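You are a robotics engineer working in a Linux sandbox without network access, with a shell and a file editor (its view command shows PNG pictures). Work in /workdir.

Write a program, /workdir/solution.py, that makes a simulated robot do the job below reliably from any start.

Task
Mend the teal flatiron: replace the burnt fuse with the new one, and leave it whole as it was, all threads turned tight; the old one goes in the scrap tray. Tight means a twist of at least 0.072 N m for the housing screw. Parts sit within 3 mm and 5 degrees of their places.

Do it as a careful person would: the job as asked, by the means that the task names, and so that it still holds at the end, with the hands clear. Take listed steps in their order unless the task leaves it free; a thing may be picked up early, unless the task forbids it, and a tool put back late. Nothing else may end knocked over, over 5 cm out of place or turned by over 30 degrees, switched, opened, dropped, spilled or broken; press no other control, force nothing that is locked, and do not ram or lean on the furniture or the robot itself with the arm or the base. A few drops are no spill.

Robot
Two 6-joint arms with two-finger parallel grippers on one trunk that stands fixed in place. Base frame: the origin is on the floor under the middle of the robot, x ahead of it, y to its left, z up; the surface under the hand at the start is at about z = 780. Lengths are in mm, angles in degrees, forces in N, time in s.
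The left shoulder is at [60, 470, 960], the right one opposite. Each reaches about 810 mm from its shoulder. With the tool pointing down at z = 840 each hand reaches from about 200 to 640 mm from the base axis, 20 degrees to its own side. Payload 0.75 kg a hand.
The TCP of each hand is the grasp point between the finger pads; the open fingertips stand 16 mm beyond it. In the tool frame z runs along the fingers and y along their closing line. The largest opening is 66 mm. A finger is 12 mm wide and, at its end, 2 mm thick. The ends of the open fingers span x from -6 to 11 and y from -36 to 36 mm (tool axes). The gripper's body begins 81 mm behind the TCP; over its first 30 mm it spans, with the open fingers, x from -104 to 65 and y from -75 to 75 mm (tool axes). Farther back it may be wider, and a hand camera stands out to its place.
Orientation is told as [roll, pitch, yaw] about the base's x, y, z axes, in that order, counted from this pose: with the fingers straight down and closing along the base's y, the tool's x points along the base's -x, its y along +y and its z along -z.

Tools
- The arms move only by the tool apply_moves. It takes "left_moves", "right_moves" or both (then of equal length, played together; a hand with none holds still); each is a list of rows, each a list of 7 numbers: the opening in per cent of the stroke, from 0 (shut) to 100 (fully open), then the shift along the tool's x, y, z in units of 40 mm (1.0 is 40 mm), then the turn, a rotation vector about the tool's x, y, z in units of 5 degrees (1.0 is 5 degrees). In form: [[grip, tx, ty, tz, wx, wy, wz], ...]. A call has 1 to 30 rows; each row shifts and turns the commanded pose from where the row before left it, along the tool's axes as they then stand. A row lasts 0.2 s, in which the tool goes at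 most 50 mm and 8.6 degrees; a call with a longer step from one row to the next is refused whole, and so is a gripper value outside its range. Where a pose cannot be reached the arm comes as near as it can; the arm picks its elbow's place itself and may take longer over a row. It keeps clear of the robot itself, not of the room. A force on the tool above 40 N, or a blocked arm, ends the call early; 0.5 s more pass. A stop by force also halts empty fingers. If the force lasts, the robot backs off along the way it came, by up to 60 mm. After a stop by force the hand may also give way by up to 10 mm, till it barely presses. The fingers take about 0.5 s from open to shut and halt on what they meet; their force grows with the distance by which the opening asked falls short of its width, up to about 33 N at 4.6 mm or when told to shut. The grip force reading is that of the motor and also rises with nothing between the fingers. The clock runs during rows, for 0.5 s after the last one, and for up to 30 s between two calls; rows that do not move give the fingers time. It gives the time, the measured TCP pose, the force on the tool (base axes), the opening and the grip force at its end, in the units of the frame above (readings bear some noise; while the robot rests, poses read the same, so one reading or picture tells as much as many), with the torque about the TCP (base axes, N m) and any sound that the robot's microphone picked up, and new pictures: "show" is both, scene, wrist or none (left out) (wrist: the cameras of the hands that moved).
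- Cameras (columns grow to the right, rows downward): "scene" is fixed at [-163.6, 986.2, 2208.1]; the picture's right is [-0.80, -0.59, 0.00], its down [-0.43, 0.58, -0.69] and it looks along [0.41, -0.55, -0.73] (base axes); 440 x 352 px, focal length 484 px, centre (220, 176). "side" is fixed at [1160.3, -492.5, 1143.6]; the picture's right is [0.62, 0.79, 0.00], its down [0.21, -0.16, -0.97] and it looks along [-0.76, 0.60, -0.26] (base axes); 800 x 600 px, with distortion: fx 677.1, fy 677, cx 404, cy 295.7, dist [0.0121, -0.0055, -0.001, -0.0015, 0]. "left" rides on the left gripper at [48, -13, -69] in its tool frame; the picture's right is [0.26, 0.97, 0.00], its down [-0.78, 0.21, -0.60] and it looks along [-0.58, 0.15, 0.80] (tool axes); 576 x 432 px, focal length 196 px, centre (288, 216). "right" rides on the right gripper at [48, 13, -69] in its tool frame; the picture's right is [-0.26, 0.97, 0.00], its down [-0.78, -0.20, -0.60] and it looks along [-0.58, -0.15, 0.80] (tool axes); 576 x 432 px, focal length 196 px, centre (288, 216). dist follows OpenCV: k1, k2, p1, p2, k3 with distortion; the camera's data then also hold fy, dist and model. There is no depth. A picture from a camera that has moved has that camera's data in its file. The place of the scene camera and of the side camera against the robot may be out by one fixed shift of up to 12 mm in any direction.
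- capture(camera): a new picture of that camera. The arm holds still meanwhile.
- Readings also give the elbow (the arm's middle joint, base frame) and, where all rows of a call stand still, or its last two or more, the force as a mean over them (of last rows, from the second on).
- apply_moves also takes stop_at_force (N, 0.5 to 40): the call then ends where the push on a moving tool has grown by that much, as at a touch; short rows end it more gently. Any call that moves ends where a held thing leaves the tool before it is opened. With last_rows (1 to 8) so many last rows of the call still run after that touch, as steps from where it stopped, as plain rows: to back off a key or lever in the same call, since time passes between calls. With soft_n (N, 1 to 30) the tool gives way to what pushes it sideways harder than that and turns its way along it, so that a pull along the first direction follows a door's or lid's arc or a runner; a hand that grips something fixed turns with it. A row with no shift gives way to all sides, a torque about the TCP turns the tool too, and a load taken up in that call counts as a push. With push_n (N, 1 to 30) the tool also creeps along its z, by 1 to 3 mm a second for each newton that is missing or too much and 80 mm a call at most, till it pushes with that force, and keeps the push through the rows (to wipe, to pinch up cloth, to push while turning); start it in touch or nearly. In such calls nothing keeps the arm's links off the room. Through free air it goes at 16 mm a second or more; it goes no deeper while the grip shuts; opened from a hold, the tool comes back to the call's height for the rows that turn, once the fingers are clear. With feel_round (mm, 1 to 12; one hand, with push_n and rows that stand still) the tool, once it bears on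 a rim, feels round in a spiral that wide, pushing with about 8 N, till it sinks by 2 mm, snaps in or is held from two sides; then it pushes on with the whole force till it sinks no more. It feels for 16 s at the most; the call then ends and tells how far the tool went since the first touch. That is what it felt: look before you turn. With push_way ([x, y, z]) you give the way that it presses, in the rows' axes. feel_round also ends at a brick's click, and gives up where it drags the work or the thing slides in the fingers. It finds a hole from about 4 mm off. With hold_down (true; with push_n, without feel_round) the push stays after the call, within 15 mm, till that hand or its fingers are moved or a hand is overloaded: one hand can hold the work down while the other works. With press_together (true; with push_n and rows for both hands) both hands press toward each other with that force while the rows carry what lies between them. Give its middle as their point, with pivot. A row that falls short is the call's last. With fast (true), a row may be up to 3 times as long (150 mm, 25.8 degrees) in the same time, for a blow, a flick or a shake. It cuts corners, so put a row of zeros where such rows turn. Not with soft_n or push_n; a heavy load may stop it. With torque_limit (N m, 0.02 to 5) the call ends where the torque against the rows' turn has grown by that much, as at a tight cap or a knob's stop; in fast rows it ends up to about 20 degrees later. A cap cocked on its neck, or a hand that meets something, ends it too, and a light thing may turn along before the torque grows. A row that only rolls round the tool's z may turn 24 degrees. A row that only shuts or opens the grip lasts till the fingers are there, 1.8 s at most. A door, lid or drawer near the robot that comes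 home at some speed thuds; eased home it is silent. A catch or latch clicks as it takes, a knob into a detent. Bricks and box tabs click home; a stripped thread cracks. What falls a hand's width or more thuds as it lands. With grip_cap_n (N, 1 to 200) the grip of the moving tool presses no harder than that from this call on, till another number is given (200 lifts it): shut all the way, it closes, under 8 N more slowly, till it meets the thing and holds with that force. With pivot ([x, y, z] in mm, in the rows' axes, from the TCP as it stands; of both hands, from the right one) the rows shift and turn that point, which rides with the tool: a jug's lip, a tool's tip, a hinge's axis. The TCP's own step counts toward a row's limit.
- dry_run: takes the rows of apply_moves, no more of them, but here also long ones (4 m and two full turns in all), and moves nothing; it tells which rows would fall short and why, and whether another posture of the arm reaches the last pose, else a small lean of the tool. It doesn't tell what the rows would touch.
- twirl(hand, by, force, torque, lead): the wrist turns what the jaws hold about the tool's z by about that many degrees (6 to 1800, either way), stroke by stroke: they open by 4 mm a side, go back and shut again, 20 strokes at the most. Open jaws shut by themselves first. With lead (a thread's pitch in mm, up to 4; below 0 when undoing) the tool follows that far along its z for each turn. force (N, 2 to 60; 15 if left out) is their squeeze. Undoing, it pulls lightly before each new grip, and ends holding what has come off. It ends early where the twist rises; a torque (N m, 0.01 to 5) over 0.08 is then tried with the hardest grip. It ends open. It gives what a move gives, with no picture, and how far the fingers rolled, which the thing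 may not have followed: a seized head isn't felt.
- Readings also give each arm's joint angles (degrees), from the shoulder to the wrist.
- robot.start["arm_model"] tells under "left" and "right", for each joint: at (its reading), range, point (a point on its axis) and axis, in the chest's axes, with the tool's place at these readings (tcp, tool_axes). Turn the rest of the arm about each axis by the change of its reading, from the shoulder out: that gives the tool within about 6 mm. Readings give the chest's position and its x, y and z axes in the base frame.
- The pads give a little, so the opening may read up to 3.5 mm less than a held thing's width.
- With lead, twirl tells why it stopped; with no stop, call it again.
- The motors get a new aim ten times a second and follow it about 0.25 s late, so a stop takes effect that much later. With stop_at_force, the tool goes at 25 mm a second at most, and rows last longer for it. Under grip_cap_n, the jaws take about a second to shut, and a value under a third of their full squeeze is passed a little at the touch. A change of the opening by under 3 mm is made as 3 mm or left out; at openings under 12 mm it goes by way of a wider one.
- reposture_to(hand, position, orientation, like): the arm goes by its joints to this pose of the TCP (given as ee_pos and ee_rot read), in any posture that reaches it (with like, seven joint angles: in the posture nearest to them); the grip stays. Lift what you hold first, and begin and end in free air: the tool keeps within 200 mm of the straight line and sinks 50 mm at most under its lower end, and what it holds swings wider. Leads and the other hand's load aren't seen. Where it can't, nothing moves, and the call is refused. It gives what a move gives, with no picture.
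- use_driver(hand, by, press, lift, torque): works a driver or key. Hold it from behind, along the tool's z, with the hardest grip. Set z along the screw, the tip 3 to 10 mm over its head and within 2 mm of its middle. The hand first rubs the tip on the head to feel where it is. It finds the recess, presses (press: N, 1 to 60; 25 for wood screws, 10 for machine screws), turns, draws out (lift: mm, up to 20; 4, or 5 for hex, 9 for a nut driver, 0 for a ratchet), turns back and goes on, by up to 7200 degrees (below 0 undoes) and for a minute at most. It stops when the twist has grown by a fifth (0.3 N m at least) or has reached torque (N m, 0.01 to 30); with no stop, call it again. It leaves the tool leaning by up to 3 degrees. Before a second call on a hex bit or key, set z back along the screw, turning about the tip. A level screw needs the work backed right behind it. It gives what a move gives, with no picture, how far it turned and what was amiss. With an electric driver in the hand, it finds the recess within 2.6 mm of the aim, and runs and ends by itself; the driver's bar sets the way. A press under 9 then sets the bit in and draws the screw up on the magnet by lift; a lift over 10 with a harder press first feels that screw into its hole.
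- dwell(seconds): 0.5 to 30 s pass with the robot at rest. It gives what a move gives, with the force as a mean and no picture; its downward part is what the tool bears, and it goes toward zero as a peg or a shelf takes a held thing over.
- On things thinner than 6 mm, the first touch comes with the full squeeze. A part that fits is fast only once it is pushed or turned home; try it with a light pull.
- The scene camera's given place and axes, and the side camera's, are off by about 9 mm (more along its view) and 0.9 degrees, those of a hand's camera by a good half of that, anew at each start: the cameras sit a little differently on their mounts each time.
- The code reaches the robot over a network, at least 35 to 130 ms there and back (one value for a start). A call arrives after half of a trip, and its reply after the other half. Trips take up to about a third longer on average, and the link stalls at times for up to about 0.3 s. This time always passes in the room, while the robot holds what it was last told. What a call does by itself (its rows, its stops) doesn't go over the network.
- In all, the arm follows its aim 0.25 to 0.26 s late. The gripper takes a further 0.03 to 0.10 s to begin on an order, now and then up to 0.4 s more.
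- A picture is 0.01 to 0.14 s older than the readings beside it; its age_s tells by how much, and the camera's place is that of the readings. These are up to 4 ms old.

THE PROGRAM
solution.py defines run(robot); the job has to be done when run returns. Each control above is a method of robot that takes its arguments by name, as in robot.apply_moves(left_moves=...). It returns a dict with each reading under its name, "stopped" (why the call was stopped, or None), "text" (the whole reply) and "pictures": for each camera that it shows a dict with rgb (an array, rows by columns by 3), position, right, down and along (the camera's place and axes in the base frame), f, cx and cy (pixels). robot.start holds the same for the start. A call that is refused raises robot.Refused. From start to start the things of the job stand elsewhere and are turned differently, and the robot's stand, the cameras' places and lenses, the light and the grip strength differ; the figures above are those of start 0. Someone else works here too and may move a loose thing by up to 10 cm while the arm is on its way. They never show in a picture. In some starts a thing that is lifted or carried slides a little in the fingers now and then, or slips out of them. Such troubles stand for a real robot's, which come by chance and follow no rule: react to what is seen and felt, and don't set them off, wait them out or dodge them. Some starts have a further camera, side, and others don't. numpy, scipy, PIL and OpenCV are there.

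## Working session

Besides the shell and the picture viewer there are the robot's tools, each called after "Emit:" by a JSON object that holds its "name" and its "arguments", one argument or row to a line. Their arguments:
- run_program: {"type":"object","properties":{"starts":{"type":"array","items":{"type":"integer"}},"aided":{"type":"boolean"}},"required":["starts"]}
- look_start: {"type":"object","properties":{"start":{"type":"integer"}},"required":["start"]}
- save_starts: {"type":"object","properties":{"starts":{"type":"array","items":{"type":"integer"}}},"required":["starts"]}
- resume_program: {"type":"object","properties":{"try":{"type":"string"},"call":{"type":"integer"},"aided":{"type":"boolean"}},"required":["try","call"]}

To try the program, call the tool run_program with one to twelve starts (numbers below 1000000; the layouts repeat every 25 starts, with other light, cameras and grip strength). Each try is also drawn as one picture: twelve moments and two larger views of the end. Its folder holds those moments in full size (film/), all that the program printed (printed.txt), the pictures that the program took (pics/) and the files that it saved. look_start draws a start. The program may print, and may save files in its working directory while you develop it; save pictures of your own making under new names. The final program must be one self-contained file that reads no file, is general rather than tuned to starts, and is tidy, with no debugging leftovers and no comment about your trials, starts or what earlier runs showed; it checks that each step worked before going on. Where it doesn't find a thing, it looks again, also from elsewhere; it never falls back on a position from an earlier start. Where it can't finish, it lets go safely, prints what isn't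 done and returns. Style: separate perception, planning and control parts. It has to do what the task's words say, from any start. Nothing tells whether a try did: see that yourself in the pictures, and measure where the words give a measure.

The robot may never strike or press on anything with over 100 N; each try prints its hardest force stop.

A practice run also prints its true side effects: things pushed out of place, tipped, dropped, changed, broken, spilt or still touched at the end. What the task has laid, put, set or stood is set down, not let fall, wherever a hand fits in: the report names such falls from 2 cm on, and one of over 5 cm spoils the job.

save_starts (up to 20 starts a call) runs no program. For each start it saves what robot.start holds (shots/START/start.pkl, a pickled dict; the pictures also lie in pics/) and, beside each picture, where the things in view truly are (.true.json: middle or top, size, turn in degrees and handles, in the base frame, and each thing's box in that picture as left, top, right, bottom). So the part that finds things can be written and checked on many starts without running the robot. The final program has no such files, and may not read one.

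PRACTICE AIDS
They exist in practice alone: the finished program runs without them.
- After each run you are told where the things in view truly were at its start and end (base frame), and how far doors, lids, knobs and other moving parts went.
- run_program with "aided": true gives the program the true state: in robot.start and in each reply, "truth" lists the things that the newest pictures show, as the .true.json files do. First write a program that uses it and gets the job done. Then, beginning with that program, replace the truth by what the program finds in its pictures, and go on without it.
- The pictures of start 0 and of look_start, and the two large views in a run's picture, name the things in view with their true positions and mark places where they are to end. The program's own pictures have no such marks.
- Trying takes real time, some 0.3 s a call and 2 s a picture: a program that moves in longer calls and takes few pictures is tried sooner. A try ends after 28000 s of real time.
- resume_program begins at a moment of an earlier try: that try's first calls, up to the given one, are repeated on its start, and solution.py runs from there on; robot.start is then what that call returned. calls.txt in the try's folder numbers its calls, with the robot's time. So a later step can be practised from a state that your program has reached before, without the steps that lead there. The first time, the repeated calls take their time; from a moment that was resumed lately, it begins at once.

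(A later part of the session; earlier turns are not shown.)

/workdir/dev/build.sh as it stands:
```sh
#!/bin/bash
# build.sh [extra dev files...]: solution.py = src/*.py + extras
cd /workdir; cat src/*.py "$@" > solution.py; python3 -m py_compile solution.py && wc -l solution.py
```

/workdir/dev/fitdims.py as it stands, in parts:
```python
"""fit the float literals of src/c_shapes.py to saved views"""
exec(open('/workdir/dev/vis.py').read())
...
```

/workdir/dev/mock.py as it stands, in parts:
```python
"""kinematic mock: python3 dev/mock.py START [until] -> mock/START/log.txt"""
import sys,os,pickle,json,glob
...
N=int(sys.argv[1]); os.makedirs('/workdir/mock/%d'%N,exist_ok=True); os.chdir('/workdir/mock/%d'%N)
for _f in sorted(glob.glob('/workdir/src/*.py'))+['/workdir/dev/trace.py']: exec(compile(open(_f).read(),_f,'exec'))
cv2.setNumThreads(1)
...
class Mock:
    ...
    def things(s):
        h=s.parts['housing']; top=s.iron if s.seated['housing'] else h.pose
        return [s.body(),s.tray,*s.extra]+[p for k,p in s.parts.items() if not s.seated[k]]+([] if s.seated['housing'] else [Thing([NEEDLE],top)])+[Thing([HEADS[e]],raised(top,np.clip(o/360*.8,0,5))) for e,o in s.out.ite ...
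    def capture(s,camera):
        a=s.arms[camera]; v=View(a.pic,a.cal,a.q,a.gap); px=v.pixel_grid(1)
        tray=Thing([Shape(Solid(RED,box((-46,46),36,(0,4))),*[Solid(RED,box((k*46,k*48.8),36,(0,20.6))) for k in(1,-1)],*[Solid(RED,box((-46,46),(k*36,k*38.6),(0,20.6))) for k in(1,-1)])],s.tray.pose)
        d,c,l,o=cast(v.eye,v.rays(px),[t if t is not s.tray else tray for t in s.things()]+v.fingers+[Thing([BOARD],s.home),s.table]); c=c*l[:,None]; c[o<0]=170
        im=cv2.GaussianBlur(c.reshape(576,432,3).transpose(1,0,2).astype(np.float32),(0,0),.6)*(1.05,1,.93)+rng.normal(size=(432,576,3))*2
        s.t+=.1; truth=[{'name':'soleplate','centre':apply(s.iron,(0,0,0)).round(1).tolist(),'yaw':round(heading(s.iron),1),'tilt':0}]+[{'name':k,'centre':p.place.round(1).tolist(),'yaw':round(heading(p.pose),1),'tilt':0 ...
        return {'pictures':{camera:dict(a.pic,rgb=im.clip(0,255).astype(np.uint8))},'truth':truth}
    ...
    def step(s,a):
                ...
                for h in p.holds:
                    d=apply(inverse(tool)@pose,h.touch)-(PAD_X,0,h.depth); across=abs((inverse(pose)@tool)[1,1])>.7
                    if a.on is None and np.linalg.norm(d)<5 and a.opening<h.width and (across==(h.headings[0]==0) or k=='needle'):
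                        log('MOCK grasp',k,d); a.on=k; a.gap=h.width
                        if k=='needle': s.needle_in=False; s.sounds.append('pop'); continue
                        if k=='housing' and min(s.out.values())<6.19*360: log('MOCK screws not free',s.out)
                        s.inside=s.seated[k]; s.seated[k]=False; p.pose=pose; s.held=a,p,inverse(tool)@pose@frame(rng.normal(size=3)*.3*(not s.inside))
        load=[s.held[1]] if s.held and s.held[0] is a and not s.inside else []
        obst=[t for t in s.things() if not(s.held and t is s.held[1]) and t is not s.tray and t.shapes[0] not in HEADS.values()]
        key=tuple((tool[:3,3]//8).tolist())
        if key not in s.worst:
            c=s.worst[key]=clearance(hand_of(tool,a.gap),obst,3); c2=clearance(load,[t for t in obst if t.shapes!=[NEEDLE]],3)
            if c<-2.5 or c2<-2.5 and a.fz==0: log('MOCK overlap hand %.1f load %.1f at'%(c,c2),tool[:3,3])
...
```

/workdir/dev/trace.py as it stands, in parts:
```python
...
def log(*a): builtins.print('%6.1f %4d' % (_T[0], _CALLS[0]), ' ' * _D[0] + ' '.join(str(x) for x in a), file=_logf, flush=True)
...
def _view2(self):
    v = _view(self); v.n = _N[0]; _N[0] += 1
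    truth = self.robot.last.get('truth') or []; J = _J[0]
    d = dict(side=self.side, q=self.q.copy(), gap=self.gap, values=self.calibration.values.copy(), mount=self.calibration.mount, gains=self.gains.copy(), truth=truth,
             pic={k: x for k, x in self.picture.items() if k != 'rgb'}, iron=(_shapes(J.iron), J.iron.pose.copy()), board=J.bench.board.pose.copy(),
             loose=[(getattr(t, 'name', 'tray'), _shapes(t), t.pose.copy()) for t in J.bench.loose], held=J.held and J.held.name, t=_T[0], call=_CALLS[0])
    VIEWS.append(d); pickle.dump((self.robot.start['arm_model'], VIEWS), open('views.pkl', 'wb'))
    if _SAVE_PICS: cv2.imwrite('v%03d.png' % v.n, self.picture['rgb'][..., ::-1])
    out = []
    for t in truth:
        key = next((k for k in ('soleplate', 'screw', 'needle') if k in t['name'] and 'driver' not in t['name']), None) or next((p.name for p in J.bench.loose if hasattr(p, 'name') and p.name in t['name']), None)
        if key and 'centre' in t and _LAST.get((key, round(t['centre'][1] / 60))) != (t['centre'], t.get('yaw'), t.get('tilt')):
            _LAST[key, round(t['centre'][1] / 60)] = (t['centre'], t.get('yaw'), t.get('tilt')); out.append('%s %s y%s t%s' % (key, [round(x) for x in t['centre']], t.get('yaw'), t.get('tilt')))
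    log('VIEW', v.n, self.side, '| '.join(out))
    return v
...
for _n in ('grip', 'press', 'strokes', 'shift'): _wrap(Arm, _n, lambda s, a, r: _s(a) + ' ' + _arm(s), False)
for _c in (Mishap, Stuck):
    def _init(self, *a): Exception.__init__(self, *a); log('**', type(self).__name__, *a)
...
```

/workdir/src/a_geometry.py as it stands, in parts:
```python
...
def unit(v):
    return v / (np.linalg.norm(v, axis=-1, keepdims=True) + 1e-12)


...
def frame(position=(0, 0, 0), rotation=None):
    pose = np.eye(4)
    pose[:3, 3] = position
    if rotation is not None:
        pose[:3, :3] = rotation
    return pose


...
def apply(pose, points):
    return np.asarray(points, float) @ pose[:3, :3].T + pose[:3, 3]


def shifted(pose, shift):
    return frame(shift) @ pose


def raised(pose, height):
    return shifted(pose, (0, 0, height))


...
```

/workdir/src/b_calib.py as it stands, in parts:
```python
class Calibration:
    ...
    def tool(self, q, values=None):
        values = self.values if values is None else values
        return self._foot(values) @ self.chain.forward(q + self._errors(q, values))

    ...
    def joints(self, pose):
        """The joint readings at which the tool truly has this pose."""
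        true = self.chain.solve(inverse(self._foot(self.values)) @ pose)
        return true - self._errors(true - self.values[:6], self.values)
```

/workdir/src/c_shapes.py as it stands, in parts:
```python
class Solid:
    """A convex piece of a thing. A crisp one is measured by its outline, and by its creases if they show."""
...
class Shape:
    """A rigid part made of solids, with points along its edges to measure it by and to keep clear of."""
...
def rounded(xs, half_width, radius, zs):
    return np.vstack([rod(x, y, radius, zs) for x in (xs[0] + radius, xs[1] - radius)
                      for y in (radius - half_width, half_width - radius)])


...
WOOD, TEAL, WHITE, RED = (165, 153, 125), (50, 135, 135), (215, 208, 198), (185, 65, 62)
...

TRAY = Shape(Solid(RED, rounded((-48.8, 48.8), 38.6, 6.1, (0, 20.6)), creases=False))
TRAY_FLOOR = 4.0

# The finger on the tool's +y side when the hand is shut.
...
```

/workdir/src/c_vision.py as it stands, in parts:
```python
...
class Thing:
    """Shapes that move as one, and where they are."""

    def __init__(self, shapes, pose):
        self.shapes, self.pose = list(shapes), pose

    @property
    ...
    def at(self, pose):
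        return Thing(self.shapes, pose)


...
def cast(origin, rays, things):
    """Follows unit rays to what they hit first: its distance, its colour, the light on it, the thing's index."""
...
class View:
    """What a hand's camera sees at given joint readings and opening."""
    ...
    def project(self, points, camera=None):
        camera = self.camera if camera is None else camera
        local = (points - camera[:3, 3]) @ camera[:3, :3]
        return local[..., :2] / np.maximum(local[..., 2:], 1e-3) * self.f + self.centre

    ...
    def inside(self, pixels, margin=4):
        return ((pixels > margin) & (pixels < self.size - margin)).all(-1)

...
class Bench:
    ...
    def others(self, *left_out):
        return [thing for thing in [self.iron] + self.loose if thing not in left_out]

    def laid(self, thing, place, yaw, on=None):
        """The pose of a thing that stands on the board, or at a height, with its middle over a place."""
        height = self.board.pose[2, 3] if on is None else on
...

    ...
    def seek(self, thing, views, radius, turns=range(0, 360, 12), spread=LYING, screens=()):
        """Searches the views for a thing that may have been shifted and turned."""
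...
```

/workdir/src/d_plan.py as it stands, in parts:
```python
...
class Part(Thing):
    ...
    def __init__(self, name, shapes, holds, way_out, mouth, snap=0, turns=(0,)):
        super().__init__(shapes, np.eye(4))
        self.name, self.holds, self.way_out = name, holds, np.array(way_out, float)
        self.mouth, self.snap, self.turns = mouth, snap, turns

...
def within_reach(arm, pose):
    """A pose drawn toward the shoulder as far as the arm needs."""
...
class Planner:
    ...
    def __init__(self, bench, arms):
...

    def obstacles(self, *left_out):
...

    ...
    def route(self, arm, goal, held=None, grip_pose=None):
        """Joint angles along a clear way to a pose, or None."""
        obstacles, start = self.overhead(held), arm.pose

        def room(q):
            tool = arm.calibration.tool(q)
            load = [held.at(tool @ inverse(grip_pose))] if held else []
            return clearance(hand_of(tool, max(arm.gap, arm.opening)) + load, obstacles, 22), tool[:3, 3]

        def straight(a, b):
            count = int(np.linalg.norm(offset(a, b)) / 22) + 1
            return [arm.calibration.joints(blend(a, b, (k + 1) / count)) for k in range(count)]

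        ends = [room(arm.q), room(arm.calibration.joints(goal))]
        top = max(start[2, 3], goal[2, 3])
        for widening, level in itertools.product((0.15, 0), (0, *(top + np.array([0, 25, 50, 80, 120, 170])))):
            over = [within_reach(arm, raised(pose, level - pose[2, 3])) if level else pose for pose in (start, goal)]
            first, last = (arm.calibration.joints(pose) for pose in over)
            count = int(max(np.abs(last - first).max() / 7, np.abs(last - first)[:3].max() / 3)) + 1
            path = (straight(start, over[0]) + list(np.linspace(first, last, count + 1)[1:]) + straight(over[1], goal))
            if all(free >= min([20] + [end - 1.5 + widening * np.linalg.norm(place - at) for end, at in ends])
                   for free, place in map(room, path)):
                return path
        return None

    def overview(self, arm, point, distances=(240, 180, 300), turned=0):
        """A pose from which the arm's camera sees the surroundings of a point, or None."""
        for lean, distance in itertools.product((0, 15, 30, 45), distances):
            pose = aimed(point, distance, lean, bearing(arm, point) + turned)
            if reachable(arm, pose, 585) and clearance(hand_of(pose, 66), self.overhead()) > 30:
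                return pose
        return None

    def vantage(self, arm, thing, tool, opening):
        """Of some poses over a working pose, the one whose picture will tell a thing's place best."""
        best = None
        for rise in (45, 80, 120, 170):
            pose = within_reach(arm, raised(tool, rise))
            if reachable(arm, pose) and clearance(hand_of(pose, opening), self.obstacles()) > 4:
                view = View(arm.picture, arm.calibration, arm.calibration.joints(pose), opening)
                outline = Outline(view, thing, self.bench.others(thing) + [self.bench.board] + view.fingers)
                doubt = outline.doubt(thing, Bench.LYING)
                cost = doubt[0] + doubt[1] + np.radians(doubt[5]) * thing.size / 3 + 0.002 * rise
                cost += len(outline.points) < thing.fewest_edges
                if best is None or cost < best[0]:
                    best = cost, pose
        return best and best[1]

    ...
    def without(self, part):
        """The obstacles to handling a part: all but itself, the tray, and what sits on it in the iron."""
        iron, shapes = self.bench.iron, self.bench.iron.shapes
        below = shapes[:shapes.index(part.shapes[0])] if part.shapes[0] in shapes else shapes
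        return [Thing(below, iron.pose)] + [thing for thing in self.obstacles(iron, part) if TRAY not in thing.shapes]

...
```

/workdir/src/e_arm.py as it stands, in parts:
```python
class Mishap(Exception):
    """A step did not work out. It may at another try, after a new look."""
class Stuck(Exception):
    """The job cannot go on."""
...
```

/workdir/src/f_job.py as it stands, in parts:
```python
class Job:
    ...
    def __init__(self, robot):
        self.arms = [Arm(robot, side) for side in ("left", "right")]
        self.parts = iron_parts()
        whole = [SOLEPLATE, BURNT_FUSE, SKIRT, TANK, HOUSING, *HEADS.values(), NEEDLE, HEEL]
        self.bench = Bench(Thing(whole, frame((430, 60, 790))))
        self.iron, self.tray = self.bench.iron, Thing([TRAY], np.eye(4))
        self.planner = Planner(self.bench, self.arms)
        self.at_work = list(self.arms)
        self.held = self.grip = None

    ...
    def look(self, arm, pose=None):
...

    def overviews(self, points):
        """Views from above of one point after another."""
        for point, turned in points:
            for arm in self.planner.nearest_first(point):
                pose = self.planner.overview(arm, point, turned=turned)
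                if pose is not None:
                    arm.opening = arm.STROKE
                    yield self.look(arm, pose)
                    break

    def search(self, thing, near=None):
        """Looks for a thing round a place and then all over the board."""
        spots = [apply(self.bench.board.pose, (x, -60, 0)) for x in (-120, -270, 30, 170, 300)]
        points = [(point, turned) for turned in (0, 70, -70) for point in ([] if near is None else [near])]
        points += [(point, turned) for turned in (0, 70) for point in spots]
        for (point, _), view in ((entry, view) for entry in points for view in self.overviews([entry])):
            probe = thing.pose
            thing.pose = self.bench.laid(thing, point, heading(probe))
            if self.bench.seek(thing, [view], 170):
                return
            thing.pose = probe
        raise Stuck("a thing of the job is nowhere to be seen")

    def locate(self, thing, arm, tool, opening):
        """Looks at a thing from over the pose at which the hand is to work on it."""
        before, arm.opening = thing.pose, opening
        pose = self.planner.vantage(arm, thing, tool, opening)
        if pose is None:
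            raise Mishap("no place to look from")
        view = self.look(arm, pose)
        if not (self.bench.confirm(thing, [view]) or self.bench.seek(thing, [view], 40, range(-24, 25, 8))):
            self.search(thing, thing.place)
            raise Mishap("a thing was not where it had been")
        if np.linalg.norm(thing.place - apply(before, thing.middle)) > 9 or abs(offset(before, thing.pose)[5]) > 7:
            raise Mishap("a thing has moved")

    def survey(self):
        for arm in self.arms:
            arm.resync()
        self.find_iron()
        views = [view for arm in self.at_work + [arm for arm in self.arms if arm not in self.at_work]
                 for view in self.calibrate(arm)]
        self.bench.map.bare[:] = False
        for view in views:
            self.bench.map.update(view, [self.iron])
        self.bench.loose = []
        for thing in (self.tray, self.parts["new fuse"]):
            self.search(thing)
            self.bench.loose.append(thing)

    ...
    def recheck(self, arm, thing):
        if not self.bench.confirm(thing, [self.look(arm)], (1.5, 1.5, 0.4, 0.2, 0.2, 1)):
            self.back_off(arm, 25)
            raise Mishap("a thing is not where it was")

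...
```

```bash
cd /workdir; python3 - <<'E'
p='src/c_shapes.py'; s=open(p).read()
s=s.replace("""TRAY = Shape(Solid(RED, rounded((-48.8, 48.8), 38.6, 6.1, (0, 20.6)), creases=False))
TRAY_FLOOR = 4.0
""","""TRAY_FLOOR, TRAY_RIM = 4.0, rounded((-48.8, 48.8), 38.6, 6.1, (0, 20.6))
TRAY = Shape(Solid(RED, rounded((-48.8, 48.8), 38.6, 6.1, (0, TRAY_FLOOR)), creases=False),
             *(Solid(RED, TRAY_RIM[side * TRAY_RIM[:, axis] > inner], creases=False)
               for side in (1, -1) for axis, inner in enumerate((44.7, 34.5))))
""")
open(p,'w').write(s)

p='src/d_plan.py'; s=open(p).read()
a=s.index("        ends = [room(arm.q)"); b=s.index("    def overview(")
s=s[:a]+'''        def swung(a, b):
            first, last = arm.calibration.joints(a), arm.calibration.joints(b)
            count = int(max(np.abs(last - first).max() / 7, np.abs(last - first)[:3].max() / 3)) + 1
            return list(np.linspace(first, last, count + 1)[1:])

        ends = [room(arm.q), room(arm.calibration.joints(goal))]
        levels = [0, *(max(start[2, 3], goal[2, 3]) + np.array([0, 25, 50, 80, 120, 170]))]
        for (widening, most), inward, level in itertools.product(((0.15, 20), (0, 20), (0, 5)), (0, 60, 130), levels):
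            over = [within_reach(arm, raised(pose, level - pose[2, 3])) if level else pose for pose in (start, goal)]
            middle = arm.calibration.tool(np.mean([arm.calibration.joints(pose) for pose in over], axis=0))
            middle = shifted(middle, inward * unit((arm.chain.shoulder - middle[:3, 3]) * (1, 1, 0)))
            path = (straight(start, over[0]) + swung(over[0], middle) + swung(middle, over[1]) + straight(over[1], goal))
            if all(free >= min([most] + [end - 1.5 + widening * np.linalg.norm(place - at) for end, at in ends])
                   for free, place in map(room, path)):
                return path
        return None

'''+s[b:]
a=s.index("    def vantage(")
s=s[:a]+'''    def lookouts(self, wanted, radius, at_work):
        """Overviews, each the one that shows most of the board's cells that are still wanted, with its aim."""
        board, options = self.bench.board, []
        places = apply(board.pose, self.bench.map.cells[::4, ::4].reshape(-1, 3))
        for x, y, turned, arm in itertools.product(range(-330, 331, 110), (-150, -50, 50), (0, 70, -70), self.arms):
            point = apply(board.pose, (x, y, 0))
            pose = self.overview(arm, point, turned=turned)
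            if pose is not None:
                view = View(arm.picture, arm.calibration, arm.calibration.joints(pose), arm.STROKE)
                rays = unit(places - view.eye)
                shown = view.inside(view.project(places), 25) & (np.abs(places - point) < radius - 15).all(1)
                shown &= cast(view.eye, rays, self.bench.others() + view.fingers)[3] < 0
                options.append((arm, pose, point, shown * rays[:, 2] ** 2))
        weights = wanted(places)
        while options:
            gains = [shown @ weights * (1.5 if arm in at_work else 1) for arm, _, _, shown in options]
            arm, pose, point, shown = options.pop(int(np.argmax(gains)))
            weights = weights * (1 - 0.95 * np.sqrt(shown))
            yield arm, pose, point

'''+s[a:]
s=s.replace("""        \"\"\"The obstacles to handling a part: all but itself, the tray, and what sits on it in the iron.\"\"\"""","""        \"\"\"The obstacles to handling a part: all but itself and what sits on it in the iron.\"\"\"""")
s=s.replace("""[thing for thing in self.obstacles(iron, part) if TRAY not in thing.shapes]""","self.obstacles(iron, part)")
open(p,'w').write(s)

p='src/f_job.py'; s=open(p).read()
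a=s.index("    def search("); b=s.index("    def locate(")
s=s[:a]+'''    def search(self, thing, near, spread=70.0):
        """Looks for a thing round a place, and then farther and farther from it."""
        def wanted(places):
            return 1 / (1 + (np.linalg.norm(places - near, axis=1) / spread) ** 4)

        for arm, pose, point in itertools.islice(self.planner.lookouts(wanted, 170, self.at_work), 12):
            arm.opening = arm.STROKE
            view = self.look(arm, pose)
            guess = thing.at(self.bench.laid(thing, point, 0))
            found = candidates([view], guess, self.bench.board, self.bench.others(thing), 170, range(0, 360, 12))
            for score, pose in found[:2]:
                if score > max(0.12, 0.7 * found[0][0]) and self.inspect(thing, pose):
                    return
        raise Stuck("the %s is nowhere to be seen" % thing.name)

    def inspect(self, thing, pose):
        """Looks from close by whether a thing lies about at a pose."""
        known, thing.pose = thing.pose, pose
        for view in self.overviews([(thing.place, 0)], (60 + thing.size / 2, 160, 240)):
            if self.bench.seek(thing, [view], 25):
                return True
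        thing.pose = known
        return False

'''+s[b:]
s=s.replace("def overviews(self, points):","def overviews(self, points, distances=(240, 180, 300)):").replace("self.planner.overview(arm, point, turned=turned)","self.planner.overview(arm, point, distances, turned)")
s=s.replace("""            self.search(thing)
""","""            self.search(thing, apply(self.bench.board.pose, (-200, -50, 0)), 170)
""")
s=s.replace("Thing(whole, frame((430, 60, 790)))","Thing(whole, frame((430, 60, 790)), \"iron\")").replace("Thing([TRAY], np.eye(4))","Thing([TRAY], np.eye(4), \"scrap tray\")")
s=s.replace('Mishap("a thing was not where it had been")','Mishap("the %s was not where it had been" % thing.name)').replace('Mishap("a thing has moved")','Mishap("the %s has moved" % thing.name)').replace('Mishap("a thing is not where it was")','Mishap("the %s is not where it was" % thing.name)')
open(p,'w').write(s)

p='src/c_vision.py'; s=open(p).read()
s=s.replace("""    def __init__(self, shapes, pose):
        self.shapes, self.pose = list(shapes), pose
""","""    def __init__(self, shapes, pose, name=""):
        self.shapes, self.pose, self.name = list(shapes), pose, name
""")
open(p,'w').write(s)
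p='src/d_plan.py'; s=open(p).read()
s=s.replace("""        super().__init__(shapes, np.eye(4))
        self.name, self.holds, self.way_out = name, holds, np.array(way_out, float)""","""        super().__init__(shapes, np.eye(4), name)
        self.holds, self.way_out = holds, np.array(way_out, float)""")
open(p,'w').write(s)
p='dev/trace.py'; s=open(p).read()
s=s.replace("loose=[(getattr(t, 'name', 'tray'),","loose=[(t.name,").replace("if hasattr(p, 'name') and p.name in t['name']","if p.name in t['name']")
s=s.replace("for _c in (Mishap, Stuck):","""_cand = candidates
def candidates(*a, **k):
    r = _cand(*a, **k)
    if not _QUIET[0]: log('cands', ['%.2f %s' % (s, apply(p, a[1].middle)[:2].round()) for s, p in r])
    return r
for _c in (Mishap, Stuck):""")
open(p,'w').write(s)
p='dev/mock.py'; s=open(p).read()
s=s.replace("[t if t is not s.tray else tray for t in s.things()]","s.things()").replace(" and t is not s.tray and"," and")
import re
s=re.sub(r"        tray=Thing\(\[Shape.*\n","",s)
open(p,'w').write(s)
E
cat > dev/mk2.sh <<'E'
#!/bin/bash
# mock runs, two at a time; prints a digest
cd /workdir; printf '%s\n' "$@" | xargs -P2 -I{} sh -c 'timeout 900 python3 dev/mock.py {} > /tmp/m_$(echo {} | cut -d" " -f1) 2>&1'
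for a in "$@"; do n=${a%% *}; echo "--- $a"; cut -c1-200 /tmp/m_$n | tail -8; grep -e '== end' -e '\*\*' -e 'MOCK [oesuj]' mock/$n/log.txt | cut -c1-230 | sed 's/np.float64//g;s/: True//g' | tail -${TAIL:-12}; done
E
chmod +x dev/mk2.sh; dev/mk2.sh 5 22
```

```text
--- 5
 780.5  455  MOCK overlap hand 3.0 load -4.1 at [355.1 111.2 888.3]
1044.2  655  MOCK overlap hand 3.0 load -2.7 at [354.5 112.2 890.2]
1044.2  655  MOCK overlap hand 3.0 load -11.6 at [355.  112.  878.2]
1835.0 1158 == end wall 146
1835.0 1158 MOCK end {'heel rest', 'housing', 'tank', 'skirt', 'burnt fuse': False, 'new fuse', 'needle'} {'rear': (-13.0), 'nose': (-13.0)} needle True old fuse from tray [-
--- 22
 972.7  611  MOCK overlap hand 3.0 load -3.5 at [505.2 161.4 888.2]
1298.7  869   MOCK overlap hand -3.5 load 3.0 at [505.4 161.4 835.1]
1299.9  870   MOCK overlap hand -3.7 load 3.0 at [502.8 163.2 835.1]
2354.3 1595 == end wall 161
2354.3 1595 MOCK end {'heel rest', 'housing', 'tank', 'skirt', 'burnt fuse': False, 'new fuse', 'needle'} {'rear': (-13.0), 'nose': (-13.0)} needle True old fuse from tray [-
```

```bash
cd /workdir; cp -r src bak/01; dev/build.sh dev/trace.py; (nohup sh -c 'for i in 1 2 3 4 5 6; do sleep 60; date; ps aux --sort=-%cpu | head -8 | cut -c1-150; done' > /tmp/ps.log 2>&1 &)
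```

```text
1918 solution.py
```

Emit:
{"name": "run_program", "arguments": {
  "starts": [30,26,33,25,37,42],
  "aided": true
}}

```text
start 30: the program ran to its end; ended at 644 s after 339 calls; force stops 0; side effects: none; picture: runs/054_start30/film.png
truly, at the start (base frame, mm): black skirt middle [355.0, 133.0, 818.0], turned 90.0 degrees; teal housing middle [354.0, 132.0, 874.0], turned 90.0 degrees; new fuse middle [461.0, -13.0, 800.0], turned -53.0 degrees; housing screw middle [355.0, 214.0, 850.0], turned 90.0 degrees; red steam needle middle [355.0, 187.0, 841.0], turned 90.0 degrees; white heel rest middle [355.0, 16.0, 856.0], turned 90.0 degrees; scrap top [415.0, -190.0, 797.0], turned -90.0 degrees; cross screwdriver middle [300.0, -150.0, 808.0], turned -90.0 degrees; grey soleplate middle [355.0, 118.0, 822.0], turned 90.0 degrees; iron job board middle [415.0, 120.0, 791.0], turned -90.0 degrees; scrap tray middle [415.0, -190.0, 804.0], turned -90.0 degrees
truly, at the end (base frame, mm): black skirt middle [355.0, 140.0, 818.0], turned 91.0 degrees; teal housing middle [355.0, 140.0, 874.0], turned 91.0 degrees; new fuse middle [461.0, -13.0, 800.0], turned -53.0 degrees; housing screw middle [354.0, 221.0, 850.0], turned 91.0 degrees; red steam needle middle [355.0, 194.0, 841.0], turned 91.0 degrees; white heel rest middle [530.0, -209.0, 837.0], turned -1.0 degrees; scrap top [415.0, -190.0, 797.0], turned -90.0 degrees; scrap tray middle [415.0, -190.0, 804.0], turned -90.0 degrees; plastic cup middle [580.0, 720.0, 830.0], turned -90.0 degrees; iron leaflet middle [695.0, 400.0, 913.0], turned -90.0 degrees
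truly, parts that move: steel terminal screw turns from 0 (shut) to 1080 (open) degrees: -0 at the start, -0 to -0 on the way, -0 at the end; bit case lid turns from 0 (shut) to 165 (open) degrees: -0 at the start, -0 to -0 on the way, -0 at the end; brass terminal screw turns from 0 (shut) to 1080 (open) degrees: 360 at the start, 360 to 360 on the way, 360 at the end
Stopped: the iron is not where it was
Not done: undo the nose screw; free the needle; take the housing off; take the tank off; take the skirt off; put the burnt fuse in the scrap tray; fit the new fuse; put the skirt on; put the tank on; put the housing on; turn the nose screw tight; turn the rear screw tight; push the needle home; put the heel rest on

start 26: the program ran to its end; ended at 700 s after 363 calls; force stops 0; side effects: none; picture: runs/054_start26/film.png
truly, at the start (base frame, mm): black skirt middle [405.0, -17.0, 818.0], turned 90.0 degrees; teal housing middle [404.0, -18.0, 874.0], turned 90.0 degrees; new fuse middle [512.0, -81.0, 800.0], turned 144.0 degrees; housing screw middle [405.0, 64.0, 850.0], turned 90.0 degrees; red steam needle middle [405.0, 37.0, 841.0], turned 90.0 degrees; white heel rest middle [405.0, -134.0, 856.0], turned 90.0 degrees; scrap top [465.0, -340.0, 797.0], turned -90.0 degrees; grey soleplate middle [405.0, -32.0, 822.0], turned 90.0 degrees; iron job board middle [465.0, -30.0, 791.0], turned -90.0 degrees; cross screwdriver middle [350.0, -300.0, 808.0], turned -90.0 degrees; scrap tray middle [465.0, -340.0, 804.0], turned -90.0 degrees
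truly, at the end (base frame, mm): black skirt middle [406.0, -14.0, 818.0], turned 90.0 degrees; teal housing middle [406.0, -15.0, 874.0], turned 89.0 degrees; new fuse middle [512.0, -81.0, 800.0], turned 144.0 degrees; housing screw middle [404.0, -122.0, 855.0], turned -26.0 degrees; housing screw middle [406.0, 67.0, 852.0], turned -75.0 degrees; red steam needle middle [406.0, 40.0, 841.0], turned 89.0 degrees; white heel rest middle [401.0, -228.0, 835.0], turned -180.0 degrees; scrap top [465.0, -340.0, 797.0], turned -90.0 degrees; cross screwdriver middle [350.0, -300.0, 808.0], turned -90.0 degrees; scrap tray middle [465.0, -340.0, 804.0], turned -90.0 degrees; plastic cup middle [630.0, 570.0, 830.0], turned -90.0 degrees
Stopped: the iron is not where it was
Not done: undo the nose screw; free the needle; take the housing off; take the tank off; take the skirt off; put the burnt fuse in the scrap tray; fit the new fuse; put the skirt on; put the tank on; put the housing on; turn the nose screw tight; turn the rear screw tight; push the needle home; put the heel rest on

start 33: the program ran to its end; ended at 358 s after 129 calls; force stops 0; side effects: none; picture: runs/054_start33/film.png
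truly, at the start (base frame, mm): black skirt middle [505.0, 133.0, 818.0], turned 90.0 degrees; teal housing middle [504.0, 132.0, 874.0], turned 90.0 degrees; new fuse middle [417.0, 10.0, 799.0], turned -168.0 degrees; housing screw middle [505.0, 214.0, 850.0], turned 90.0 degrees; red steam needle middle [505.0, 187.0, 841.0], turned 90.0 degrees; white heel rest middle [505.0, 16.0, 856.0], turned 90.0 degrees; scrap top [553.0, -156.0, 797.0], turned -23.0 degrees; cross screwdriver middle [450.0, -150.0, 808.0], turned -90.0 degrees; grey soleplate middle [505.0, 118.0, 822.0], turned 90.0 degrees; iron job board middle [565.0, 120.0, 791.0], turned -90.0 degrees; scrap tray middle [553.0, -156.0, 804.0], turned -23.0 degrees
truly, at the end (base frame, mm): black skirt middle [505.0, 133.0, 818.0], turned 90.0 degrees; teal housing middle [504.0, 132.0, 874.0], turned 90.0 degrees; new fuse middle [417.0, 10.0, 799.0], turned -168.0 degrees; housing screw middle [505.0, 214.0, 850.0], turned 90.0 degrees; red steam needle middle [505.0, 187.0, 841.0], turned 90.0 degrees; white heel rest middle [505.0, 16.0, 856.0], turned 90.0 degrees; scrap top [553.0, -156.0, 797.0], turned -23.0 degrees
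truly, parts that move: large fibre router front antenna turns from 4 (shut) to 95 (open) degrees: 4.4 at the start, 4.4 to 4.4 on the way, 4.4 at the end; bit case lid turns from 0 (shut) to 165 (open) degrees: -0 at the start, -0 to -0 on the way, -0 at the end
Stopped: the new fuse is nowhere to be seen
Not done: find the iron, the new fuse and the scrap tray; take the heel rest off; undo the rear screw; undo the nose screw; free the needle; take the housing off; take the tank off; take the skirt off; put the burnt fuse in the scrap tray; fit the new fuse; put the skirt on; put the tank on; put the housing on; turn the nose screw tight; turn the rear screw tight; push the needle home; put the heel rest on

start 25: the program ran to its end; ended at 620 s after 299 calls; force stops 0; side effects: none; picture: runs/054_start25/film.png
truly, at the start (base frame, mm): black skirt middle [455.0, 33.0, 818.0], turned 90.0 degrees; teal housing middle [454.0, 32.0, 874.0], turned 90.0 degrees; new fuse middle [529.0, -142.0, 800.0], turned 84.0 degrees; housing screw middle [455.0, 114.0, 850.0], turned 90.0 degrees; red steam needle middle [455.0, 87.0, 841.0], turned 90.0 degrees; white heel rest middle [455.0, -84.0, 856.0], turned 90.0 degrees; scrap top [515.0, -290.0, 797.0], turned -90.0 degrees; cross screwdriver middle [400.0, -250.0, 808.0], turned -90.0 degrees; grey soleplate middle [455.0, 18.0, 822.0], turned 90.0 degrees; scrap tray middle [515.0, -290.0, 804.0], turned -90.0 degrees; iron job board middle [515.0, 20.0, 791.0], turned -90.0 degrees
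truly, at the end (base frame, mm): black skirt middle [454.0, 41.0, 818.0], turned 90.0 degrees; teal housing middle [454.0, 40.0, 874.0], turned 90.0 degrees; new fuse middle [529.0, -142.0, 800.0], turned 84.0 degrees; housing screw middle [454.0, 121.0, 850.0], turned 90.0 degrees; red steam needle middle [454.0, 94.0, 841.0], turned 90.0 degrees; white heel rest middle [620.0, -308.0, 837.0], turned 0.0 degrees; scrap top [514.0, -290.0, 797.0], turned -90.0 degrees; cross screwdriver middle [399.0, -250.0, 808.0], turned -90.0 degrees; scrap tray middle [514.0, -290.0, 804.0], turned -90.0 degrees
truly, parts that move: steel terminal screw turns from 0 (shut) to 1080 (open) degrees: -0 at the start, -0 to -0 on the way, -0 at the end; brass terminal screw turns from 0 (shut) to 1080 (open) degrees: 360 at the start, 360 to 360 on the way, 360 at the end; skirt's neutral contact slides from 0 (shut) to 2 (open) mm: -0 at the start, -0 to -0 on the way, -0 at the end
Stopped: the iron was not where it had been
Not done: undo the nose screw; free the needle; take the housing off; take the tank off; take the skirt off; put the burnt fuse in the scrap tray; fit the new fuse; put the skirt on; put the tank on; put the housing on; turn the nose screw tight; turn the rear screw tight; push the needle home; put the heel rest on

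start 37: the program ran to its end; ended at 370 s after 135 calls; force stops 0; side effects: none; picture: runs/054_start37/film.png
truly, at the start (base frame, mm): black skirt middle [405.0, 133.0, 818.0], turned 90.0 degrees; teal housing middle [404.0, 132.0, 874.0], turned 90.0 degrees; new fuse middle [311.0, 73.0, 799.0], turned 140.0 degrees; housing screw middle [405.0, 214.0, 850.0], turned 90.0 degrees; red steam needle middle [405.0, 187.0, 841.0], turned 90.0 degrees; white heel rest middle [405.0, 16.0, 856.0], turned 90.0 degrees; scrap top [465.0, -190.0, 797.0], turned -90.0 degrees; cross screwdriver middle [350.0, -150.0, 808.0], turned -90.0 degrees; grey soleplate middle [405.0, 118.0, 822.0], turned 90.0 degrees; iron job board middle [465.0, 120.0, 791.0], turned -90.0 degrees; scrap tray middle [465.0, -190.0, 804.0], turned -90.0 degrees; iron leaflet middle [745.0, 400.0, 913.0], turned -90.0 degrees
truly, at the end (base frame, mm): black skirt middle [405.0, 133.0, 818.0], turned 90.0 degrees; teal housing middle [404.0, 132.0, 874.0], turned 90.0 degrees; new fuse middle [311.0, 73.0, 799.0], turned 140.0 degrees; housing screw middle [405.0, 214.0, 850.0], turned 90.0 degrees; red steam needle middle [405.0, 187.0, 841.0], turned 90.0 degrees; white heel rest middle [405.0, 16.0, 856.0], turned 90.0 degrees; scrap top [465.0, -190.0, 797.0], turned -90.0 degrees; scrap tray middle [465.0, -190.0, 804.0], turned -90.0 degrees
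truly, parts that move: steel terminal screw turns from 0 (shut) to 1080 (open) degrees: -0 at the start, -0 to -0 on the way, -0 at the end; brass terminal screw turns from 0 (shut) to 1080 (open) degrees: 360 at the start, 360 to 360 on the way, 360 at the end; large fibre router front antenna turns from 4 (shut) to 95 (open) degrees: 4.4 at the start, 4.4 to 4.4 on the way, 4.4 at the end; bit case lid turns from 0 (shut) to 165 (open) degrees: -0 at the start, -0 to -0 on the way, -0 at the end
Stopped: the new fuse is nowhere to be seen
Not done: find the iron, the new fuse and the scrap tray; take the heel rest off; undo the rear screw; undo the nose screw; free the needle; take the housing off; take the tank off; take the skirt off; put the burnt fuse in the scrap tray; fit the new fuse; put the skirt on; put the tank on; put the housing on; turn the nose screw tight; turn the rear screw tight; push the needle home; put the heel rest on

start 42: the program ran to its end; ended at 1278 s after 749 calls; force stops 0; side effects: none; picture: runs/054_start42/film.png
truly, at the start (base frame, mm): black skirt middle [455.0, 133.0, 818.0], turned 90.0 degrees; teal housing middle [454.0, 132.0, 874.0], turned 90.0 degrees; new fuse middle [441.0, -44.0, 799.0], turned -170.0 degrees; housing screw middle [455.0, 214.0, 850.0], turned 90.0 degrees; red steam needle middle [455.0, 187.0, 841.0], turned 90.0 degrees; white heel rest middle [455.0, 16.0, 856.0], turned 90.0 degrees; scrap top [538.0, -161.0, 798.0], turned -31.0 degrees; cross screwdriver middle [400.0, -150.0, 808.0], turned -90.0 degrees; grey soleplate middle [455.0, 118.0, 822.0], turned 90.0 degrees; scrap tray middle [538.0, -161.0, 805.0], turned -31.0 degrees; iron job board middle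 [515.0, 120.0, 791.0], turned -90.0 degrees
truly, at the end (base frame, mm): black skirt middle [455.0, 136.0, 818.0], turned 88.0 degrees; teal housing middle [455.0, 135.0, 874.0], turned 89.0 degrees; new fuse middle [441.0, -44.0, 799.0], turned -170.0 degrees; red steam needle middle [456.0, 190.0, 841.0], turned 88.0 degrees; white heel rest middle [480.0, -227.0, 836.0], turned 90.0 degrees; scrap top [537.0, -161.0, 798.0], turned -31.0 degrees
truly, parts that move: steel terminal screw turns from 0 (shut) to 1080 (open) degrees: -0 at the start, -0 to -0 on the way, -0 at the end; large fibre router front antenna turns from 4 (shut) to 95 (open) degrees: 4.4 at the start, 4.4 to 4.4 on the way, 4.4 at the end
Stopped: the fingers do not get the rear screw
Not done: undo the rear screw; undo the nose screw; free the needle; take the housing off; take the tank off; take the skirt off; put the burnt fuse in the scrap tray; fit the new fuse; put the skirt on; put the tank on; put the housing on; turn the nose screw tight; turn the rear screw tight; push the needle home; put the heel rest on
```

```bash
cd /workdir; head -12 /tmp/ps.log; for n in 30 26 33 25 37 42; do echo --- $n; grep -e '==' -e '\*\*' -e '<calibrate' -e '!!' runs/054_start$n/log.txt | cut -c1-250 | uniq -f2 | head -16; done; ls runs/054_start30 runs/054_start30/pics | head -20
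```

```text
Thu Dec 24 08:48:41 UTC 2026
USER       PID %CPU %MEM    VSZ   RSS TTY      STAT START   TIME COMMAND
root         1  0.2  0.3  69408 14604 ?        S<Ll 02:47   1:02 /process_api --firecracker-init --addr 0.0.0.0:2024 --max-ws-buffer-size 32768 --bloc
root      5974  0.2  0.0      0     0 ?        I    08:04   0:06 [kdamond.0]
root      6416  0.0  0.0      0     0 ?        I    08:20   0:00 [kworker/1:2-virtio_vsock]
root      5364  0.0  0.0      0     0 ?        I    06:44   0:00 [kworker/0:1-virtio_vsock]
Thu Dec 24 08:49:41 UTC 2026
USER       PID %CPU %MEM    VSZ   RSS TTY      STAT START   TIME COMMAND
--- 30
   0.0    0 == find the iron, the new fuse and the scrap tray wall 0
  58.4   23 <calibrate left [-0.   0.4  0.2  0.   0.3 -0.3  0.2 -0.1 -0.1 -0.1 -0.  -0.1  0.1  0.   0.4  2.2 -1.3  3.6 -0.3 -0.  -0. ] iron [350.9 132.3 787.9] y89.9 t0.0 board [350.3 132.6 787.9] y90.0 t0.0 (cpu 9.7)
 116.0   42 <calibrate right [  1.2   0.1  -0.5  -3.4  -2.   -1.8   0.1   0.   -0.4   0.1 -10.3   0.5  -3.1   0.2   1.   -1.6   0.5   7.6   0.1   0.1   0.1] iron [350.9 132.3 787.9] y89.9 t0.0 board [350.3 132.6 787.8] y90.0 t0.0 (cpu 7.2)
 141.2   50 == take the heel rest off wall 139
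 172.0   72  !! ['heard: pop']  F [ 0.5 -1.  -3.2]
 198.1   88 == undo the rear screw wall 198
 291.4  159   !! [] stopped in row 8 (right hand): the held thing left the tool; the commanded pose is now the measured one F [2.2 2.4 0.2]
 292.2  160  ** Mishap stopped in row 8 (right hand): the held thing left the tool; the commanded pose is now the measured one
 292.2  160 == undo the rear screw wall 320
 600.6  307 == undo the nose screw wall 840
 615.7  314  ** Mishap the iron is not where it was
 615.7  314 == undo the nose screw wall 854
 621.7  320  ** Mishap the iron is not where it was
 621.7  320 == undo the nose screw wall 860
 627.8  326  ** Mishap the iron is not where it was
 627.8  326 == undo the nose screw wall 867
--- 26
   0.0    0 == find the iron, the new fuse and the scrap tray wall 0
  64.3   27 <calibrate right [-0.   0.7 -0.3 -0.5  0.4  0.7  0.1 -0.2 -0.2 -0.1  0.  -0.1 -0.   0.2  0.3 -2.   0.8  1.9 -0.   0.3  0.2] iron [404.3 -17.9 788.1] y89.8 t0.0 board [403.5 -17.4 788.1] y89.8 t0.0 (cpu 8.1)
 120.1   46 <calibrate left [-0.1  0.2 -0.  -0.7 -0.6 -2.2  0.2 -0.1 -0.3  0.   1.5  1.9  0.6 -0.2  0.8 -3.9  1.   7.4 -0.2  0.2  0.3] iron [404.3 -17.9 788.1] y89.8 t0.0 board [403.5 -17.4 788.1] y89.8 t0.0 (cpu 8.6)
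 155.5   56 == take the heel rest off wall 147
 182.1   72  !! ['heard: pop']  F [ 0.  -0.6 -2.6]
 201.7   87 == undo the rear screw wall 198
 554.4  261 == undo the nose screw wall 790
 670.5  337   !! [] stopped in row 24 (left hand): the held thing left the tool; the commanded pose is now the measured one F [ 1.  -2.   1.2]
 671.3  338  ** Mishap stopped in row 24 (left hand): the held thing left the tool; the commanded pose is now the measured one
 671.3  338 == undo the nose screw wall 996
 677.5  344  ** Mishap the iron is not where it was
 677.5  344 == undo the nose screw wall 1003
 683.5  350  ** Mishap the iron is not where it was
 683.5  350 == undo the nose screw wall 1008
 689.1  356  ** Mishap the iron is not where it was
 689.1  356 == undo the nose screw wall 1013
--- 33
   0.0    0 == find the iron, the new fuse and the scrap tray wall 0
  60.8   26 <calibrate right [ 0.   0.3  0.2 -0.8 -0.7  1.3  0.1 -0.   0.  -0.  -0.  -0.1 -1.4 -0.1  0.1 -4.5 -0.8 -1.1  0.1 -0.3 -0.1] iron [508.4 130.2 786.2] y89.7 t0.0 board [507.3 128.7 786.2] y89.8 t0.0 (cpu 7.0)
 117.0   44 <calibrate left [-0.8  0.2 -0.1  1.8  1.6 -0.8  0.1 -0.1  0.  -0.2 11.6 -2.3 -0.2  0.1  0.7 -2.6  1.6  5.   0.1 -0.3 -0.4] iron [508.4 130.2 786.2] y89.7 t0.0 board [507.3 128.7 786.2] y89.8 t0.0 (cpu 7.6)
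 351.7  128  ** Stuck the new fuse is nowhere to be seen
 357.8  129 == end wall 348
--- 25
   0.0    0 == find the iron, the new fuse and the scrap tray wall 0
  54.9   24 <calibrate left [ 0.1  0.2  0.1  0.3 -0.2 -0.3  0.2 -0.  -0.1 -0.1  0.   0.  -0.  -0.1  0.5  2.6  2.9  2.8  0.1 -0.  -0.1] iron [455.4  34.3 788.6] y90.3 t0.0 board [454.8  33.9 788.6] y90.2 t0.0 (cpu 7.5)
 107.5   42 <calibrate right [ 0.3  0.6 -0.4 -0.4  0.1  0.3  0.2 -0.1 -0.3 -0.1  3.3 -0.3  0.9  0.2  0.5  6.6 -5.   0.4 -0.4 -0.   0.2] iron [455.4  34.3 788.6] y90.3 t0.0 board [454.8  33.9 788.6] y90.3 t0.0 (cpu 7.3)
 132.1   50 == take the heel rest off wall 119
 150.4   62  !! ['heard: pop']  F [-0.3  0.3 -2.8]
 172.4   76 == undo the rear screw wall 162
 543.2  259 == undo the nose screw wall 724
 557.8  266  ** Mishap the iron is not where it was
 557.8  266 == undo the nose screw wall 736
 587.1  278   ** Mishap the iron was not where it had been
 587.1  278 == undo the nose screw wall 762
 595.4  284  ** Mishap the iron is not where it was
 595.4  284 == undo the nose screw wall 769
 601.2  290  ** Mishap the iron is not where it was
 601.2  290 == undo the nose screw wall 774
 614.1  298   ** Mishap the iron was not where it had been
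--- 37
   0.0    0 == find the iron, the new fuse and the scrap tray wall 0
  80.1   30 <calibrate left [ 0.1  0.4  0.  -0.  -2.1  3.2  0.1 -0.2 -0.4 -0.  -0.  -0.   0.3 -0.   0.4 -2.9 -0.2 -1.5 -0.  -0.1  0.2] iron [410.5 133.2 786.7] y90.0 t0.0 board [409.9 134.  786.7] y90.2 t0.0 (cpu 8.6)
 135.4   49 <calibrate right [-0.3  0.4 -0.4  1.3 -0.2 -1.1 -0.1 -0.1 -0.  -0.1  6.7 -2.4 -2.   0.3  0.5 -9.6  1.9  7.6 -0.3 -0.7 -0.1] iron [410.5 133.2 786.7] y90.0 t0.0 board [409.9 134.  786.7] y90.2 t0.0 (cpu 7.6)
 363.9  134  ** Stuck the new fuse is nowhere to be seen
 370.1  135 == end wall 360
--- 42
   0.0    0 == find the iron, the new fuse and the scrap tray wall 0
  56.9   23 <calibrate left [ 0.1  0.3 -0.8 -0.6 -0.5 -0.6  0.3 -0.1 -0.1 -0.1 -0.  -0.   0.4  0.1  1.1  5.1  3.2  5.6 -0.1  0.1 -0.3] iron [457.5 131.  787.1] y89.8 t0.0 board [456.5 131.5 787.1] y89.9 t0.0 (cpu 7.6)
 111.8   41 <calibrate right [ 1.   0.8 -0.3 -3.3  1.1 -0.6  0.1 -0.1 -0.1 -0.1  5.8  0.4 -1.  -0.1  0.2  6.8  0.3 -6.3  0.4  0.2  0.1] iron [457.5 131.  787.1] y89.8 t0.0 board [456.5 131.5 787.1] y89.9 t0.0 (cpu 6.6)
 237.8   83 == take the heel rest off wall 225
 262.1  101    !! ['heard: pop']  F [-0.2  0.2 -1.4]
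 284.8  116 == undo the rear screw wall 272
 440.4  225   !! [] stopped in row 7 (right hand): the held thing left the tool; the commanded pose is now the measured one F [-0.8 -0.5  0.4]
 441.2  226  ** Mishap stopped in row 7 (right hand): the held thing left the tool; the commanded pose is now the measured one
 441.2  226 == undo the rear screw wall 555
 712.0  370  ** Mishap the fingers do not get the rear screw
 712.0  370 == undo the rear screw wall 1030
1005.3  533  ** Mishap the fingers do not get the rear screw
1005.3  533 == undo the rear screw wall 1506
1143.7  646  ** Mishap the fingers do not get the rear screw
1143.7  646 == undo the rear screw wall 1703
1270.7  748  ** Mishap the fingers do not get the rear screw
runs/054_start30:
calls.txt
film
film.png
log.txt
pics
printed.txt
solution.py
views.pkl

runs/054_start30/pics:
000_left.json
000_left.png
000_right.json
000_right.png
000_scene.json
000_scene.png
000_side.json
000_side.png
006_left.json
```

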